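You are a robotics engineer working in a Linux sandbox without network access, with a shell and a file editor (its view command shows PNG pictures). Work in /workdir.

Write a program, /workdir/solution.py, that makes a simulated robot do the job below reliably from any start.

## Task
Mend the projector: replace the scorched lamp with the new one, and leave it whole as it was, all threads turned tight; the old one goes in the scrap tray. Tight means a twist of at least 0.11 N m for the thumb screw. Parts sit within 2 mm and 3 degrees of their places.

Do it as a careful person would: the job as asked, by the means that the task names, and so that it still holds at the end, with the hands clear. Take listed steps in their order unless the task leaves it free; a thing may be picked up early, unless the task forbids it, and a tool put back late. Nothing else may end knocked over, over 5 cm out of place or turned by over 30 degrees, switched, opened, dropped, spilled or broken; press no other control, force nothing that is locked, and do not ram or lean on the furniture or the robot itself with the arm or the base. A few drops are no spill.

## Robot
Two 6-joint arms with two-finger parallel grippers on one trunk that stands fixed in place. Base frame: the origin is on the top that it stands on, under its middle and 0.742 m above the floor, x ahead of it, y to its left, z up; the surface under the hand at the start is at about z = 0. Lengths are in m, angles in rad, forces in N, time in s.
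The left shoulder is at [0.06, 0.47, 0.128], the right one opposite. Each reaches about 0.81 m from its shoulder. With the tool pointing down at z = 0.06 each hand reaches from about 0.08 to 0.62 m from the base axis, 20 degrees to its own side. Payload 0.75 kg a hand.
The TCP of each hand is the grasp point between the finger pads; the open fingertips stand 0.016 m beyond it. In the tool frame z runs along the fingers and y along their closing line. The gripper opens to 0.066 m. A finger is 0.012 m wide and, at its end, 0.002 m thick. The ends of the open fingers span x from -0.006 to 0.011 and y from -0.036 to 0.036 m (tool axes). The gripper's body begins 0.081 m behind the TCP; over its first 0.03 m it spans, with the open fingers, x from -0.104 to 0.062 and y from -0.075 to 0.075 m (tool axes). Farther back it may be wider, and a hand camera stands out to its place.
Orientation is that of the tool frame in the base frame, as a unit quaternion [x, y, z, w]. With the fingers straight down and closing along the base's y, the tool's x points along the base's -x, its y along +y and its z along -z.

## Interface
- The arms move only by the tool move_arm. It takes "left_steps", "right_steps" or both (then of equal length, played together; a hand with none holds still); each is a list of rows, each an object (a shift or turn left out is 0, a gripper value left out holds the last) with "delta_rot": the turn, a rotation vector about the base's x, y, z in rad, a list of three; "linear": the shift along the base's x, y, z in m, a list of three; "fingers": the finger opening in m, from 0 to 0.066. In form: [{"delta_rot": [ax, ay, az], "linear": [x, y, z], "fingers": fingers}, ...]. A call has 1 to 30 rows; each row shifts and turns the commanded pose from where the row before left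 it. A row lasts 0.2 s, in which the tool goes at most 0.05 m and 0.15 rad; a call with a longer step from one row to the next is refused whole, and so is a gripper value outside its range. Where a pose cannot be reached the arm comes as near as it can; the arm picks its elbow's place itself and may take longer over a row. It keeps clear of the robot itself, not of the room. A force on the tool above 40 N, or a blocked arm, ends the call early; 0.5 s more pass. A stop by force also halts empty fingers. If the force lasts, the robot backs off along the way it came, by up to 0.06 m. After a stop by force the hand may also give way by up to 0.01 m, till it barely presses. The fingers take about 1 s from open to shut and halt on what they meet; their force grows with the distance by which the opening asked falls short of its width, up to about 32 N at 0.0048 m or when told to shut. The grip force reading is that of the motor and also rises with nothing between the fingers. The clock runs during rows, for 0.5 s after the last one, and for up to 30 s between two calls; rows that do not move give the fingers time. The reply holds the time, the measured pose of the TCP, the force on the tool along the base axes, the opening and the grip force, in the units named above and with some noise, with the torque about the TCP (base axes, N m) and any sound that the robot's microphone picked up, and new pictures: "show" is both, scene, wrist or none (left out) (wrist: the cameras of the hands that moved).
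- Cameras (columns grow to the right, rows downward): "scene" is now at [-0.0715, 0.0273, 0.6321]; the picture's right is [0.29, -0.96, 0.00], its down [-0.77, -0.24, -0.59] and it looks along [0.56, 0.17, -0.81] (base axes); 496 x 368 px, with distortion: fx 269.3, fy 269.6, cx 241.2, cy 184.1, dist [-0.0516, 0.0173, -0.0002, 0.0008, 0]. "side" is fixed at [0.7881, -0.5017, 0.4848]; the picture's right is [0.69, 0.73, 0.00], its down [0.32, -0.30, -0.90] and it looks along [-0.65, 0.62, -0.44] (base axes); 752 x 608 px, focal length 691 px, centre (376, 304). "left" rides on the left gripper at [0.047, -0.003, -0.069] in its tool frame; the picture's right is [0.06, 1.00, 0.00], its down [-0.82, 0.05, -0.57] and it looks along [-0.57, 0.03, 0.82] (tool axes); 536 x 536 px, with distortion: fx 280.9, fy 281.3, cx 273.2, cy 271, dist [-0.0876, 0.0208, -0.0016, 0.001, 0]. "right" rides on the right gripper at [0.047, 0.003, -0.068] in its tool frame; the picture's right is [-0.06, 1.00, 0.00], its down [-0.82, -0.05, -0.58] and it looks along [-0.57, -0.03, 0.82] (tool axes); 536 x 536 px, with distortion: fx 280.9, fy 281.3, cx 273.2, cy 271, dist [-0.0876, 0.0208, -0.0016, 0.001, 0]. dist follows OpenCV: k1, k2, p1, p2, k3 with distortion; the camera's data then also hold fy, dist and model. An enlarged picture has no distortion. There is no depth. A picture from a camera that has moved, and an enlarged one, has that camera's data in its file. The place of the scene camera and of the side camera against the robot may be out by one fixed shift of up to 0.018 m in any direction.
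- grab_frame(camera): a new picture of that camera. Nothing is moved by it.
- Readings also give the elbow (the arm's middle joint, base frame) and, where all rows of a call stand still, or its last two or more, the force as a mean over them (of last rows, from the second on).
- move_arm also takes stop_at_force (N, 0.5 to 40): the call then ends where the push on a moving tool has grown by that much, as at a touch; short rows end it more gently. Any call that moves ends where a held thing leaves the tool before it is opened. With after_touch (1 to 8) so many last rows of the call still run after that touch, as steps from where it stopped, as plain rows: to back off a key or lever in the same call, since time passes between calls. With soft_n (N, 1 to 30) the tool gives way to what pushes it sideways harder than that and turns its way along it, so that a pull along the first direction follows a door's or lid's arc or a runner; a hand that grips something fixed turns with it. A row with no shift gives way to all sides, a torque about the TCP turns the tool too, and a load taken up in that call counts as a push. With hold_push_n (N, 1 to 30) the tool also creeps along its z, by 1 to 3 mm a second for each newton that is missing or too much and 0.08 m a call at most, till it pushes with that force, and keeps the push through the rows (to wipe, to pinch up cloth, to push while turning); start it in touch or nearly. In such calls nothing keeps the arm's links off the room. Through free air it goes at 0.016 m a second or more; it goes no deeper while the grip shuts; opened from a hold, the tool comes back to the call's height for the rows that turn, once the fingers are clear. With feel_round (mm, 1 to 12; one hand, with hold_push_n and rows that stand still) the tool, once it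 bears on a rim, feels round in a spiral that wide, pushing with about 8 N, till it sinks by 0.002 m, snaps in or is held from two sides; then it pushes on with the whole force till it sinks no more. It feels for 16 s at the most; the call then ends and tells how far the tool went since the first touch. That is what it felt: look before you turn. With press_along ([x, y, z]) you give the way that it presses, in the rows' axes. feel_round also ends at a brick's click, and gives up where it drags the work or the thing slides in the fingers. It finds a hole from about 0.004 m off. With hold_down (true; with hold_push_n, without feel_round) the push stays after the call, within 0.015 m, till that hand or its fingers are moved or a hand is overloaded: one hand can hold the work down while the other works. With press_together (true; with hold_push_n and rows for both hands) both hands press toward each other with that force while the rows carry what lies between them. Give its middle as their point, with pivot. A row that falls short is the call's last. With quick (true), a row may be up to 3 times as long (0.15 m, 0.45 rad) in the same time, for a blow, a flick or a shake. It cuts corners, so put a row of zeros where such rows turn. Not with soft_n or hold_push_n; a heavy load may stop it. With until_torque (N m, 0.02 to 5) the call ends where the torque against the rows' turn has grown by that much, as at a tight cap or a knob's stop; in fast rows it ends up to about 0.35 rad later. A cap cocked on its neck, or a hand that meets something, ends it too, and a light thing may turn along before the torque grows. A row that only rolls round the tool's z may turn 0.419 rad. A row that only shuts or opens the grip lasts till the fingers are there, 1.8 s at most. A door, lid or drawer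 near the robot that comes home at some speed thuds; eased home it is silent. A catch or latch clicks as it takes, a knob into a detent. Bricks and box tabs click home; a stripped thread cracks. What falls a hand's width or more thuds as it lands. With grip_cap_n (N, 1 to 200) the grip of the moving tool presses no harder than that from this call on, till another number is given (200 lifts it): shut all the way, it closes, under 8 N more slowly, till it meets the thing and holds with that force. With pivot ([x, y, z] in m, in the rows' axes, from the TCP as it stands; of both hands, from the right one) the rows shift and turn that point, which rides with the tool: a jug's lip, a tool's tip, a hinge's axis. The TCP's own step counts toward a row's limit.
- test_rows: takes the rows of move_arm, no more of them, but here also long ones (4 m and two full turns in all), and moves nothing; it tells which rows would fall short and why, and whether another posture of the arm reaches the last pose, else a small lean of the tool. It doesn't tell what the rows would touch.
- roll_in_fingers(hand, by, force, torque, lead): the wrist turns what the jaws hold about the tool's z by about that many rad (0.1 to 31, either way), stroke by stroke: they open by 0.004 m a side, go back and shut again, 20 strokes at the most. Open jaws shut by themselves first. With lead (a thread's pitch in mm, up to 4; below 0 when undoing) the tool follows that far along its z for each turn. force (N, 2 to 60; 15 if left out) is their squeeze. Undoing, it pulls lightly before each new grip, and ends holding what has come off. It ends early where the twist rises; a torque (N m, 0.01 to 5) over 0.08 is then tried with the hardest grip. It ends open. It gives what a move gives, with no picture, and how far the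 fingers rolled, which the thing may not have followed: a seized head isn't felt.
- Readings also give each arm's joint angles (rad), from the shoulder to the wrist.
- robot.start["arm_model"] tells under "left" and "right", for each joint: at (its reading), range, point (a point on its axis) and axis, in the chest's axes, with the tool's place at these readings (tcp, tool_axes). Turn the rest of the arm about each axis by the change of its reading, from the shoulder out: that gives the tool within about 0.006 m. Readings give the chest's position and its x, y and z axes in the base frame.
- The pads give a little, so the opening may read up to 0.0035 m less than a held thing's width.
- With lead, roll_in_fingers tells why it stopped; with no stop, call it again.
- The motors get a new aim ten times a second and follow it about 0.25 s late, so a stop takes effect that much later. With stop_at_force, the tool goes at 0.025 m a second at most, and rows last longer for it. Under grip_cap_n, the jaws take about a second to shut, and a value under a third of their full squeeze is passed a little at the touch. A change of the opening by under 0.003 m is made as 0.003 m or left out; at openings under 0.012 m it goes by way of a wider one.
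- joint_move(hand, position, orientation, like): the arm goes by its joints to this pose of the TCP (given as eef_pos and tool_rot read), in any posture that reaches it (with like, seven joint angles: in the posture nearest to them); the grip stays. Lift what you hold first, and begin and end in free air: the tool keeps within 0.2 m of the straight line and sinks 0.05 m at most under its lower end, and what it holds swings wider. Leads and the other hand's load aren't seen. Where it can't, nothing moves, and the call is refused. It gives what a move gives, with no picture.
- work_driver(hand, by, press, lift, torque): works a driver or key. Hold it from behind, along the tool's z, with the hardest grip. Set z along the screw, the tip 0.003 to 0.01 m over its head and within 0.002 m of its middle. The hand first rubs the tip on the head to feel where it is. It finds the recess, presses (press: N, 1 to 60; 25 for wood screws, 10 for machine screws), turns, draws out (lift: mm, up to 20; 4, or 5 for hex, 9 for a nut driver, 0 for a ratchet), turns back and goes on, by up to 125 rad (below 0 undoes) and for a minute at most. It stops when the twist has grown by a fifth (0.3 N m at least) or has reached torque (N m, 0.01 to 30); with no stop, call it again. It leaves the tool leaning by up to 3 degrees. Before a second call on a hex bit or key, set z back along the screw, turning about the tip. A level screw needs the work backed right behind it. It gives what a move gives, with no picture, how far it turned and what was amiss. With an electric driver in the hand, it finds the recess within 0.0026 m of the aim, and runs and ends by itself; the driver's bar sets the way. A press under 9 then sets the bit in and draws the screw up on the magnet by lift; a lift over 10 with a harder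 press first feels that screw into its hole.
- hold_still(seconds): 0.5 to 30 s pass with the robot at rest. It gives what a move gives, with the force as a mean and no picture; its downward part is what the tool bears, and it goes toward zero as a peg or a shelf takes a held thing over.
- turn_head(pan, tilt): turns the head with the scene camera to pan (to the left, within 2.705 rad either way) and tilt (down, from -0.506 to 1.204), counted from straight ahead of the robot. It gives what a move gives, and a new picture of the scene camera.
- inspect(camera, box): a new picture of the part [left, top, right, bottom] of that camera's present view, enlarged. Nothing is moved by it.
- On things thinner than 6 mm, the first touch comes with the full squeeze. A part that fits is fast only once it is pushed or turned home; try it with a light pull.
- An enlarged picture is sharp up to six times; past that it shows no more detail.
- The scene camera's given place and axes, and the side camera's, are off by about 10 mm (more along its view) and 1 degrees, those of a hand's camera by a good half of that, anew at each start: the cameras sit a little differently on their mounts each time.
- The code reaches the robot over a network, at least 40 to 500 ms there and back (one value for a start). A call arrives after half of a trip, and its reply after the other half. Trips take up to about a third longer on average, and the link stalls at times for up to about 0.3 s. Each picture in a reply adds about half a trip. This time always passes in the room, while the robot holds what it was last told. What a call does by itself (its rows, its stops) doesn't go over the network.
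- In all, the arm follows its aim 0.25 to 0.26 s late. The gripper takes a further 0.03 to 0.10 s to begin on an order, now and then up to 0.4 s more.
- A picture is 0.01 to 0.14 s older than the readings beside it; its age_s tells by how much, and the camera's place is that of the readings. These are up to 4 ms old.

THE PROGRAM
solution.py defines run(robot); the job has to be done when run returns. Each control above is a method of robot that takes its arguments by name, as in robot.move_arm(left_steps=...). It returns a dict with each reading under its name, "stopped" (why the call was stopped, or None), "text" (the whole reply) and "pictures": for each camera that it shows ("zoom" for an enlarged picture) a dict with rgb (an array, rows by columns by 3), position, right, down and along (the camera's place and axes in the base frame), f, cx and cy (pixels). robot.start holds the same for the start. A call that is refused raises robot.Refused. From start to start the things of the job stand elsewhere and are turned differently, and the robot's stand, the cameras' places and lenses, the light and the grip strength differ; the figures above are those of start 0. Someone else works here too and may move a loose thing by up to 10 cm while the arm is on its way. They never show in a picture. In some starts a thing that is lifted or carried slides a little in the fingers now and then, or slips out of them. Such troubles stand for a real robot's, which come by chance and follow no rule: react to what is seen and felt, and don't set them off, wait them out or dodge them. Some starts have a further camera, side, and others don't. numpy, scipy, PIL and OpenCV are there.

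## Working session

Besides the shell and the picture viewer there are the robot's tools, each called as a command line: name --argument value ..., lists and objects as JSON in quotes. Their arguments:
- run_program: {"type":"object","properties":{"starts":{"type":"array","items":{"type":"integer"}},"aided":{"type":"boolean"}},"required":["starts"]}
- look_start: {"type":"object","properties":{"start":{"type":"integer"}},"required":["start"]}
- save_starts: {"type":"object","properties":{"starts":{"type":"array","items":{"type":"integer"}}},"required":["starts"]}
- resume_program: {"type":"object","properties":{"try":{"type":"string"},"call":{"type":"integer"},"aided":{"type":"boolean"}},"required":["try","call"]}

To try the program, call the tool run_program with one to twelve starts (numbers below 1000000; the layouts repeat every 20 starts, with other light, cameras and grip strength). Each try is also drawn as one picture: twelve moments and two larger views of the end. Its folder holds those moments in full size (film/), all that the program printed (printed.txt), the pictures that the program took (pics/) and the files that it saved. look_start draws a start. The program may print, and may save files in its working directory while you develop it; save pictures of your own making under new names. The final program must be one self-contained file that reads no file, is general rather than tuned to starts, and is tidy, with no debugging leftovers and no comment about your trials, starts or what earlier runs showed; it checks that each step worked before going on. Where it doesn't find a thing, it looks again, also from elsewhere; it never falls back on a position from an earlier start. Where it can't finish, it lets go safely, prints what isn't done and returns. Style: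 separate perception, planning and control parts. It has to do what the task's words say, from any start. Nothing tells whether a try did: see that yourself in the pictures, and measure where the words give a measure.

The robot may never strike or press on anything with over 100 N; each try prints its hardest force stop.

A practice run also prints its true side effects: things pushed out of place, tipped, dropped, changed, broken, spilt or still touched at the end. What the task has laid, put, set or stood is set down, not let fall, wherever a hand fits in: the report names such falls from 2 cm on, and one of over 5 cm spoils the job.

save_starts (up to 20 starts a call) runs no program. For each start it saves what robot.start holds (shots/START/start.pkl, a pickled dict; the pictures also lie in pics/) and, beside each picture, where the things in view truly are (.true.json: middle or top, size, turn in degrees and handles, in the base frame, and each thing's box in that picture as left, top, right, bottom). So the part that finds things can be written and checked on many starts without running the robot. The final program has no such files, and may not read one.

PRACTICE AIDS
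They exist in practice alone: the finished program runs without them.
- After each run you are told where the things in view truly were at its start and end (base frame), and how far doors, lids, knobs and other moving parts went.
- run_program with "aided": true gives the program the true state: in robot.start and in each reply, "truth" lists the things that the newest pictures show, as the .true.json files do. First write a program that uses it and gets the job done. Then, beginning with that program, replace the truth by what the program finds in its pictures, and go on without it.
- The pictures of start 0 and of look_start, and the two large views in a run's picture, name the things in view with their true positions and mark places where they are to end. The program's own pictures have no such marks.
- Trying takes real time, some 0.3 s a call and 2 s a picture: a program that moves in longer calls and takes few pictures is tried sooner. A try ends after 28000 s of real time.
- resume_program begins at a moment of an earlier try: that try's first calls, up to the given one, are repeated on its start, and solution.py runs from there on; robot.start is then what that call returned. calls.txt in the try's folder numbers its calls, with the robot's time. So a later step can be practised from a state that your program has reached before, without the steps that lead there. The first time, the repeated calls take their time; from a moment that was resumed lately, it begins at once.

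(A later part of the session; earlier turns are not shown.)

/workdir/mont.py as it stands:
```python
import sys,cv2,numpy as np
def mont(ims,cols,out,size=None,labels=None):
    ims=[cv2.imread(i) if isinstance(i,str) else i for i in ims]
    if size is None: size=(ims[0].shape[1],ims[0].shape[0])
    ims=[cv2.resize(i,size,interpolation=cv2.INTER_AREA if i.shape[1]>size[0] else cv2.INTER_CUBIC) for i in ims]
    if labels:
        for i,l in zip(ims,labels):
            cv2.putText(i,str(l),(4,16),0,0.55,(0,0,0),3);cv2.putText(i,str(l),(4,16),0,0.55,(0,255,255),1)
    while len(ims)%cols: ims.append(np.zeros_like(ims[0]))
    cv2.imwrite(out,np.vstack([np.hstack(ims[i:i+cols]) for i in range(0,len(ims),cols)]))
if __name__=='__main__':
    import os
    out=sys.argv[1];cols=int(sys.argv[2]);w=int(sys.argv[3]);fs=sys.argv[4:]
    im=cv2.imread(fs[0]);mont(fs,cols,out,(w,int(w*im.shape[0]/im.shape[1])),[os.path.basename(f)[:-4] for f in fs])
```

```bash
cd /workdir && grep -v "screw -\?1 " runs/021_start0/printed.txt | sed 's/ dq \[[^]]*\]//' | cut -c1-170 | sed -n '8,135p'; grep "screw -\?1 " runs/021_start0/printed.txt | awk '{printf "%s ",$5}'
```

```text
   5    16   spot l projector True 0.80/199 d [-34.3 -5.7  6.5][-0.3 5.3 2.8] 
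   5    16 STEP 1 stand the new lamp up
   6    23   travel l [0.33 0.47 0.25] miss [1.7 4.4 6.2] 7s
   8    24   detect new lamp True [234.5 425.5 29.6][-97.8 -45.2 -97.8] 2.5s
   9    30   travel l [0.235 0.426 0.17 ] miss [ 0.5  7.7 16.5] 6s
  10    30   mount l 0.85 [-0. -0. -0.][-0. 0. -0.]
  10    30   spot l new lamp True 0.95/279 d [ 4.7 -11.6 -2.1][-0.2 0.1 -0.3] 
  10    30  pick new lamp 0.0415 lean 40 [240.8 413.8 29.1][-98.1 -45.1 -97.9]
  12    37   travel l [0.273 0.451 0.068] miss [1.6 2.5 9.6] 5s
  13    37   spot l new lamp True 0.60/189 d [-1.3 -1.1 -0.4][-0.5 1.  0.2] 
  15    40   spot l new lamp True 0.60/190 d [-0.3 -0.1 0.2][ 0.1 0.1 -0.1] 
  17    42   spot l new lamp True 0.59/172 d [ 0.1 -0.1 -0.1][ 0.2 -0.5 0.2] 
  24    52   settle 7 [0.8 0.7 8.9]
  25    54   closed 0.0415 0.0415
  26    57    ! move_arm {'stopped': 'stopped in row 8 (left hand): the held thing left the tool; the commanded pose is now the measured one'}
stand the new lamp up: the new lamp slipped from the fingers
  28    60 STEP 1 stand the new lamp up
  29    65   travel l [0.243 0.413 0.223] miss [ 1.1  2.4 19.7] 5s
  30    65   mount l 0.86 [ 0.3 -0.1 -0.7][-0.  0. -0.1]
  30    65   spot l new lamp False 0.21/58 d [ 12.  13.7 -26.1][-6.8 2.2 5.4] 
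  30    65   detect new lamp True [262. 437.5 29.6][-94.9 -48.2 -94.9] 1.4s
  31    70   travel l [0.262 0.438 0.17 ] miss [ 1.4  1.9 17.2] 5s
  32    70   mount l 0.88 [-0. -0. -0.][ 0. 0. -0.]
  32    70   spot l new lamp True 0.95/214 d [-0.4 -0.7 0.5][-0.5 -0.6 -0.3] 
  32    70  pick new lamp 0.0415 lean 40 [260.8 437.4 29.8][-95.1 -48.6 -95.6]
  34    77   travel l [0.29  0.477 0.069] miss [2.  0.  9.2] 5s
  35    77   spot l new lamp True 0.66/216 d [-1. -1. -0.7][-0.4 1.3 0. ] 
  37    79   spot l new lamp True 0.64/207 d [0.3 0.5 0.9][ 0.1 0.1 -0. ] 
  39    82   spot l new lamp True 0.58/170 d [-0.6 -0.7 -1. ][ 0.2 -0.4 0.1] 
  46    92   settle 7 [ 0.4  0.2 13.7]
  47    94   closed 0.0415 0.0415
  48   101   travel l [0.337 0.466 0.097] miss [ 0.2  2.8 24.4] 7s
  49   101   spot l new lamp False 0.49/116 d [-0.3 -0.2 -0.2][-0.2 0.4 0.3] 
stand the new lamp up: the new lamp is not where it should be
  49   101 STEP 1 stand the new lamp up
  50   107   travel l [0.34 0.47 0.22] miss [ 0.5  2.2 12.1] 6s
  51   107   spot l new lamp True 0.51/120 d [-0.4 0.1 0. ][0.4 0.4 0. ] 
  51   107  pick new lamp 0.0415 lean 21 [326. 469.8 200.9][ -77.7  0.3 -161.3]
  52   110    ! move_arm {'heard': 'thud'}
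stand the new lamp up: the left arm has no free way to [0.36 0.47 0.26]
  52   110 STEP 1 stand the new lamp up
  53   113   travel l [0.326 0.47  0.321] miss [3.7 0.7 4.7] 3s
  54   113   mount l 0.92 [-0.2 0.1 0.7][ 0. -0.1 0.1]
  54   113   spot l new lamp False 0.16/44 d [ -9.8 -29.3 68.9][ 5.2 10.6 3.2] 
  54   113   detect new lamp True [365.8 470.5 29.6][-127.  -0.7 -127. ] 1.2s
  55   118   travel l [0.366 0.471 0.17 ] miss [4.5 1.3 6.1] 5s
  56   118   mount l 0.93 [-0. 0. -0.][0. 0. 0.]
  56   118   spot l new lamp True 0.98/223 d [-3.3 -1.9 -0. ][-0.4 -0.2 -0.2] 
  56   118  pick new lamp 0.056 lean 0 [362.3 469.1 29.6][-127.1  -0.8 -127.4]
  58   125   travel l [0.334 0.472 0.101] miss [ 0.7  1.1 28.8] 5s
  59   125   spot l new lamp True 0.98/225 d [-0.8 -0.2 0.1][ 0.4 -0.  0. ] 
  62   128   spot l new lamp True 0.98/219 d [-0.5 -0.4 0.2][-0.1 0.  0. ] 
  64   130   spot l new lamp True 0.97/212 d [-0.2 -0.  0.3][-0.1 -0.2 -0.1] 
  66   134   closed 0.056 0.0554
  67   138   travel l [0.315 0.458 0.076] miss [1.1 2.  7.5] 3s
  68   138   spot l new lamp True 0.86/183 d [ 0. -0.2 0.2][ 0.1 -0.2 0. ] 
  72   144   touch True [-0.2 1. -0. ][ 0. -0.1 -0.4]
  76   155   travel l [0.34 0.47 0.17] miss [ 1.4  2.1 33.2] 8s
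  77   155   mount l 0.94 [-0. -0.  0.1][-0. 0. -0.]
  77   155   spot l new lamp True 0.97/222 d [ 1.9 1. -0.3][-0.4 -0.4 0.2] 
  77   155  pick new lamp 0.0415 lean 30 [341.5 471.8 29.2][-110.4 -29.8 -111. ]
  80   167   travel l [0.374 0.491 0.077] miss [ 2.2  2.1 44.8] 9s
  81   167   spot l new lamp True 0.71/296 d [-0. -0.8 -0.9][0.1 0.4 0.7] 
  83   169   spot l new lamp True 0.70/287 d [-0.6 -0.2 -0.3][-0.  0.1 -0.1] 
  85   171   spot l new lamp True 0.65/247 d [-0.4 -0.1 0.3][ 0.2 0.1 -0.3] 
  88   177   closed 0.0415 0.0414
  90   185   travel l [0.327 0.537 0.091] miss [ 0.7  1.7 21.2] 8s
  91   185   spot l new lamp True 0.53/152 d [-0.4 0.3 -0.4][-0.3 -0.5 -0.1] 
  96   193   touch True [ 0.6 2.8 -2.6][ 0.7 -1.2 0.8]
  99   203   travel l [0.331 0.545 0.174] miss [ 2.5  2.5 22.1] 7s
 100   203   spot l new lamp True 0.81/348 d [0.2 3.7 1. ][0.2 1.4 1.5] 
 100   203 STEP 2 undo the left screw
 102   211   travel l [0.271 0.048 0.229] miss [ 3.2  5.6 12.4] 6s
 103   211   spot l projector True 0.94/233 d [2.5 0.3 2.6][-0.1 -0.1 -0.1] 
 103   211   spot l cover True 1.00/377 d [ 0.1 0.1 -1.1][-0.2 -0.8 -0.1] local [ 0.1 0.1 -1.1][-0.3 -0.8 -0.1]
 104   214   travel l [0.275 0.103 0.158] miss [1.2 0.2 7.4] 3s
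 131   259   settle 5 [0.9 1.3 6.9]
 141   277   settle 4 [0.2 0.2 3.5]
 152   296   settle 5 [0.5 0.9 7.4]
 178   345   settle 4 [0.1 0.6 3.1]
 185   359 STEP 3 undo the right screw
 187   372   travel l [0.33 0.47 0.25] miss [ 0.4  4.5 44.3] 13s
 189   379   travel r [0.263 0.027 0.222] miss [ 2.   9.3 22.3] 6s
 190   379   spot r projector True 0.92/409 d [ -3.6 -10.7  1.8][-0.7 3.7 -1. ] 
 190   379   spot r cover True 1.00/306 d [ 0.3 -0.1 -0.8][ 0.3 -0.4 0.1] local [ 0.4 -0. -1.8][ 0. -1.1 0. ]
 191   383   travel r [ 0.279 -0.009  0.158] miss [3.1 1.1 6.4] 4s
 199   394   settle 6 [0.6 1.7 1. ]
 214   419   settle 7 [2.1 0.1 9.2]
 233   455   settle 4 [0.6 0.2 4.6]
 243   474   settle 4 [ 0.4  0.6 10.6]
 254   494   settle 5 [0.9 0.4 6.7]
 278   542 STEP 4 take the cover off
 279   547   travel r [ 0.33 -0.47  0.25] miss [ 2.9  8.6 50.9] 5s
 280   553   travel l [0.277 0.044 0.225] miss [ 4.6  5.8 16.4] 6s
 281   553   spot l projector True 0.85/207 d [-2.5 5.4 -2.2][-0.3 -1.3 -0.6] 
 281   553   spot l cover True 1.00/366 d [-0.9 -0.4 4.3][ 0.2 2.3 -0. ] local [-0.4 -0.4 2.5][ 0.2 1.2 -0. ]
 281   553  pick cover 0.012 lean 8 [271.1 49.8 107.9][ 0. -0.  0.3]
 283   558   travel l [0.271 0.055 0.175] miss [1.5 1.6 9.8] 3s
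 284   558   spot l projector True 0.96/112 d [-1.1 0.5 2.6][0.4 1.6 0.2] 
 284   558   spot l cover True 1.00/256 d [ 0.7 0.4 -2.9][-0.5 -1.3 -0.1] local [ 0.3 -0. -0.4][-0.3 -0.1 -0.1]
 286   560   spot l cover True 1.00/240 d [ 0. -0.1 0. ][-0. -0. 0.] local [ 0.3 -0.1 -0.3][-0.3 -0.2 -0.1]
 288   562   spot l cover True 1.00/217 d [ 0. -0.  0.1][-0.  0.1 -0. ] local [ 0.3 -0.1 -0.2][-0.4 -0. -0.1]
 295   572   settle 7 [1.  0.3 2.5]
 296   574   closed 0.012 0.011
 298   580   travel l [0.226 0.221 0.154] miss [ 2.3  7.9 21.9] 4s
 299   580   spot l cover True 0.99/163 d [-0.  0.4 0. ][ 0. -0.  0.1] 
 299   580   spot l projector False 0.00/0 d [0. 0. 0.][-0. 0. -0.] 
 304   588   touch True [-0.3 -0.6 -0.8][-0.5 -0.3 0. ]
 307   591   spot l projector False 0.00/0 d [0. 0. 0.][0. 0. 0.] 
 307   591   spot l cover True 0.94/237 d [ 0.4 0.1 -0.1][ 0.2 0.2 -0. ] local [-43.6 170.1  2. ][ -0.2 -0.2 -45. ]
 307   591 STEP 5 put the old lamp in the tray
 309   601   travel l [0.33 0.47 0.25] miss [ 3.3  1.4 25.6] 10s
 310   602   detect tray True [ 296.2 -214.1  0. ][-0. -0. -1.4] 0.6s
 311   609   travel r [0.262 0.027 0.217] miss [ 4.   9.  11.9] 7s
 312   609   spot r projector True 0.91/427 d [ 6.5 -7.5 -0.1][-0.9 0.2 0.1] 
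 312   609   spot r old lamp True 0.68/167 d [ 0.6 0. -2.1][ 0.9 -1.4 0.3] local [ 0.6  0. -27.1][ 0.9 -1.4 0.3]
 312   609  pick old lamp 0.012 lean 17 [278.5 43.9 80.5][ 0.5 -1.2 0.7]
 314   614   travel r [0.277 0.031 0.145] miss [ 2.8  0.1 10.5] 3s
 315   614   spot r projector True 0.85/174 d [-0.7 -0.8 -2.4][ 0.1 -1.4 0.1] 
 315   614   spot r old lamp True 0.67/159 d [-1.2 -1.1 3.2][ 0.2 1.9 -0.2] local [ -0.5 -1. -23.8][1.1 0.6 0.1]
 317   616   spot r projector True 0.76/133 d [-0.1 0.1 0.6][-0.1 0. -0. ] 
 317   616   spot r old lamp True 0.65/144 d [ 0.1 0. -0.2][ 0.1 0.1 -0.1] local [ -0.4 -1. -24.1][ 1.2 0.6 -0. ]
 319   619   spot r projector True 0.75/114 d [-0.1 -0.9 0.5][ 0.  0.4 -0.2] 
 319   619   spot r old lamp True 0.69/136 d [ 0.4 0.6 -0.8][-0. -0.2 0.2] local [ -0.  -0.4 -24.8][1.2 0.4 0.2]
 326   629   settle 7 [0.1 3.1 9. ]
 327   630   closed 0.012 0.0114
 328   632   push 4.0 True moved [ 0.  0.1 -0. ][-0.2 0.2 0. ] F [-1.9, -3.2, -11.2] 0.0114
 329   633   push 8.0 True moved [-0.1 -0.  0. ][0. 0. 0.] F [-1.2, -2.5, -12.6] 0.0114
20.7 21.56 22.35 22.97 23.68 24.33 25.1 25.4 25.44 21.0 21.58 22.3 23.06 23.77 24.44 25.11 25.93 25.47 
```

View /workdir/runs/021_start0/film.png

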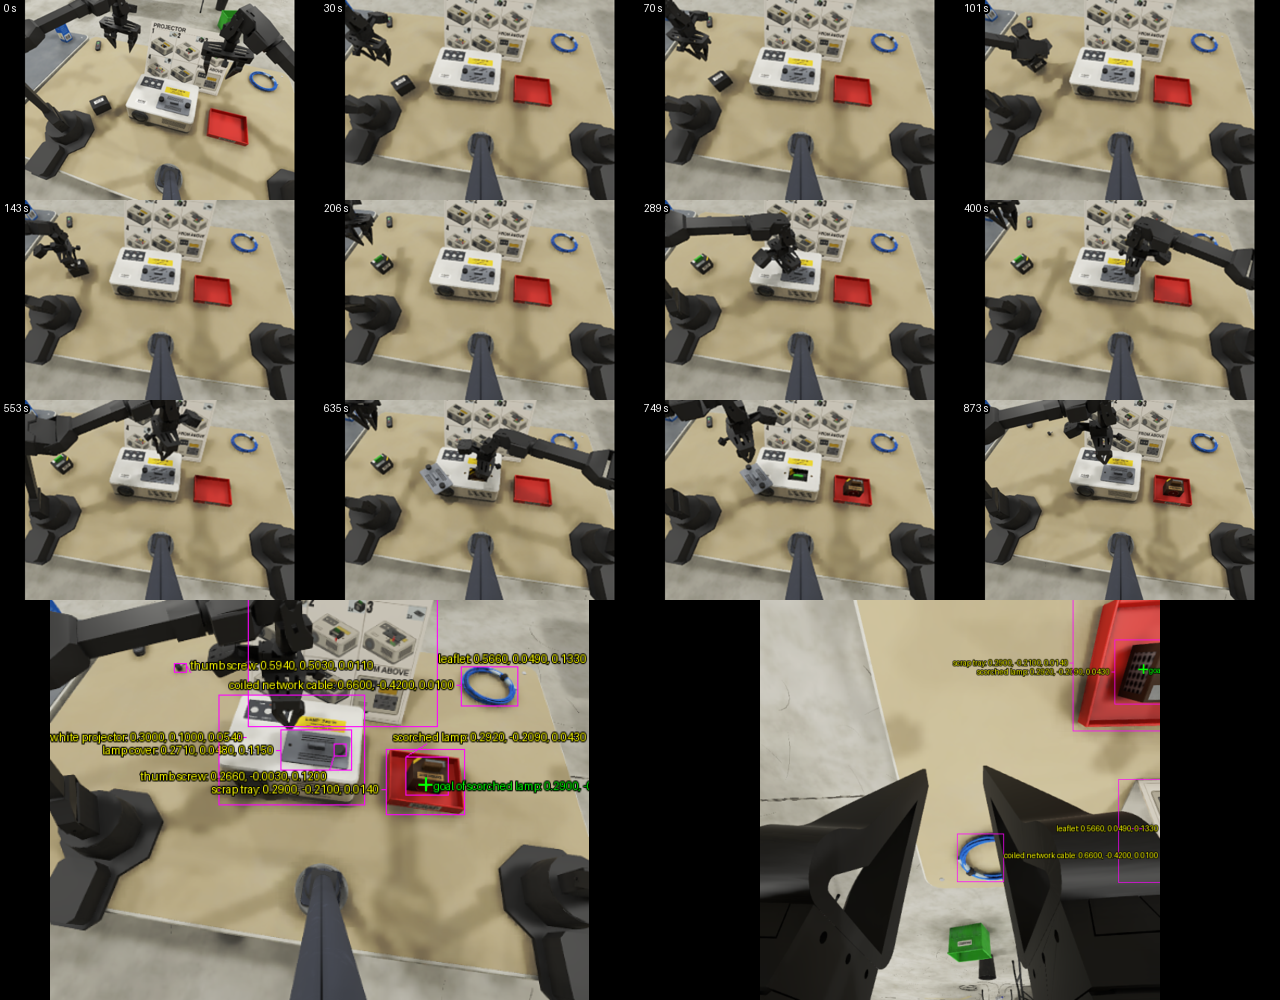

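```bash
cd /workdir && sed 's/ dq \[[^]]*\]//' runs/021_start0/printed.txt | awk '$1>=329 && $1<=423' | cut -c1-170; python3 mont.py v/m.png 3 500 $(ls runs/021_start0/pics/*left.png | tail -16 | head -9)
```

```text
 329   633   push 8.0 True moved [-0.1 -0.  0. ][0. 0. 0.] F [-1.2, -2.5, -12.6] 0.0114
 330   635    ! move_arm {'heard': 'pop'}
 330   635   push 12.0 True moved [0.9 0.9 3.6][ 0.4 0.1 -0.2] F [-2.5, -4.8, -7.8] 0.0114
 332   644   travel r [ 0.296 -0.214  0.134] miss [ 1.9  0.2 10. ] 5s
 333   644   spot r old lamp True 0.81/202 d [-0.3 0.8 -0.3][-1.1 0.1 0.3] 
 333   644   spot r tray True 1.00/76 d [-2.6 0. -2.5][-0.2 -0.5 1.4] 
 338   653   touch True [0.3 1.2 0.9][ 0.6 -0.4 -0.1]
 341   657   spot r old lamp True 0.85/306 d [ 0.4 -0.6 0.7][-0.8 0. -0.5] 
 341   657 STEP 6 put the new lamp in
 342   663   travel r [ 0.33 -0.47  0.25] miss [ 1.7  0.3 15.8] 6s
 343   666   travel l [0.332 0.548 0.175] miss [ 1.2  6.8 20.6] 3s
 344   666   spot l new lamp True 0.86/284 d [-1.6 -1.9 -1.7][-0.9 0.2 0.2] 
 344   666  pick new lamp 0.012 lean 8 [331.5 546.5 53.8][ -0.3  0.1 -117.3]
 346   676   travel l [0.336 0.544 0.12 ] miss [ 2.2  0.8 41.7] 10s
 347   676   spot l new lamp True 0.83/296 d [-0.1 -0.2 -0. ][-0.3 -0.5 -0.3] 
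 349   678   spot l new lamp True 0.80/261 d [-0.2 -0.2 -0.4][ 0.1 -0.1 0.1] 
 351   680   spot l new lamp True 0.82/260 d [ 0. -0.4 0.1][-0.3 -0.2 -0.1] 
 354   684   closed 0.012 0.0114
 357   702   travel l [0.273 0.043 0.201] miss [ 1.3  7.8 38.8] 18s
 358   702   spot l new lamp True 0.72/176 d [-0.6 -0.4 0.8][-3.7 -0.5 0.1] 
 358   702   spot l projector True 0.89/90 d [-1.8 6.8 1.8][0.2 0.7 0.2] 
 365   712   settle 7 [1.  0.2 2.8]
 366   712   spot l new lamp True 0.76/187 d [ 0.1 0. -1. ][ 3.4 0.3 -0. ] 
 371   719   settle 5 [0.6 0.4 5.4]
 372   719   spot l new lamp True 0.70/171 d [-0.1 0.  1. ][-3.4 -0.2 0. ] 
 377   726   spot l new lamp True 0.74/179 d [-0.  0. -0.1][-0. -0.1 -0. ] 
 379   729   spot l new lamp True 0.79/192 d [ 0. -0.2 -0.2][-0.1 -0.  0.2] 
 381   733   spot l new lamp True 0.68/167 d [ 0.1 -0.5 -0.7][ 1.  0.3 -0.1] 
 382   736   push -4.0 True moved [ 0.2 0.9 -3.3][ 0.1 -0.2 -0.1] F [1.7, -6.4, 0.1] 0.0114
 383   737   push -8.0 True moved [-0.2 0.3 -1.8][-0.1 -0.1 -0. ] F [4.9, -12.8, 12.9] 0.0114
 384   738   push -12.0 True moved [-0.1 0.1 -0.1][-0.3 -0.2 -0. ] F [3.6, -10.5, 16.4] 0.0114
 385   740    ! move_arm {'heard': 'snap'}
 385   740   push -16.0 True moved [ 0.3 -0.5 -1. ][-0.3 -0.2 0.1] F [5.6, -12.2, 16.2] 0.0114
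 389   744   spot l new lamp True 0.67/188 d [ 0.3 -0.6 0.6][-0.9 0.6 0. ] local [ 0.1  0.2 -25.1][-0.8 0.4 -0. ]
 389   744 STEP 7 put the cover back
 390   749   travel l [0.228 0.219 0.23 ] miss [ 1.8  7.3 19.5] 4s
 391   749   spot l projector True 0.97/273 d [ 4.6 1.1 -0.3][-0.3 0.6 -0.1] 
 391   749   spot l cover True 0.88/337 d [-4.3 -2.  2.2][ 0.3 -0.5 0.3] local [-47.9 168.1  4.2][ 0.3 -0.5 -44.7]
 391   749  pick cover 0.012 lean 8 [229.5 218.8 111.1][ 0.1 -0.3 -44.7]
 392   755   travel l [0.233 0.222 0.178] miss [ 1.3  0.7 22.6] 6s
 393   755   spot l projector False 0.12/0 d [-0.1 -0.6 0.9][ 0. -0. -5.7] 
 393   755   spot l cover True 0.93/246 d [-0.7 0.7 -0. ][ 0.1 0.1 -0. ] local [-48.6 168.8  4.2][ 0.3 -0.4 -44.8]
 395   757   spot l projector False 0.00/0 d [0. 0. 0.][0. 0. 0.] 
 395   757   spot l cover True 0.95/235 d [-0.5 -0.2 -0. ][-0.1 0. -0. ] local [-49.1 168.7  4.2][ 0.2 -0.4 -44.8]
 397   759   spot l projector False 0.00/0 d [0. 0. 0.][0. 0. 0.] 
 397   759   spot l cover True 0.96/207 d [ 0.1 -0.  0.4][-0.1 -0.1 -0.1] local [-49. 168.7  4.6][ 0.2 -0.5 -44.8]
 400   764   closed 0.012 0.011
 402   769   travel l [0.278 0.05  0.149] miss [ 3.1  4.4 23.5] 4s
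 403   769   spot l cover True 0.84/135 d [ 0.3 -0.1 -0.3][-0.1 0.2 -0.1] 
 403   769   spot l projector True 1.00/38 d [-4.3 -1.2 0.4][ 0. -0.  0.1] 
 409   778   settle 6 [0.5 0.5 9.1]
 410   778   spot l cover True 0.90/145 d [ 0. -0. -0.1][ 0.1 0. -0. ] 
 413   781   spot l cover True 0.91/146 d [-0. 0. 0.][ 0. -0.1 -0. ] 
 413   781   spot l projector True 1.00/67 d [ 3.3 -0.5 1.2][-0.1 3.2 0.1] 
 418   788   settle 5 [0.3 0.7 5. ]
 422   796    ! move_arm {'heard': 'thud'}
 423   796   spot l projector True 0.98/107 d [-3.5 0.3 -2.1][ 0.6 -3.3 0.1] 
 423   796   spot l cover True 0.99/269 d [ 2.  2. -2.9][-0.  0.1 -0. ] local [-0. -0.1 -0.4][-0.3 -0.1 -0.2]
 423   796 STEP 8 tighten the left screw
```

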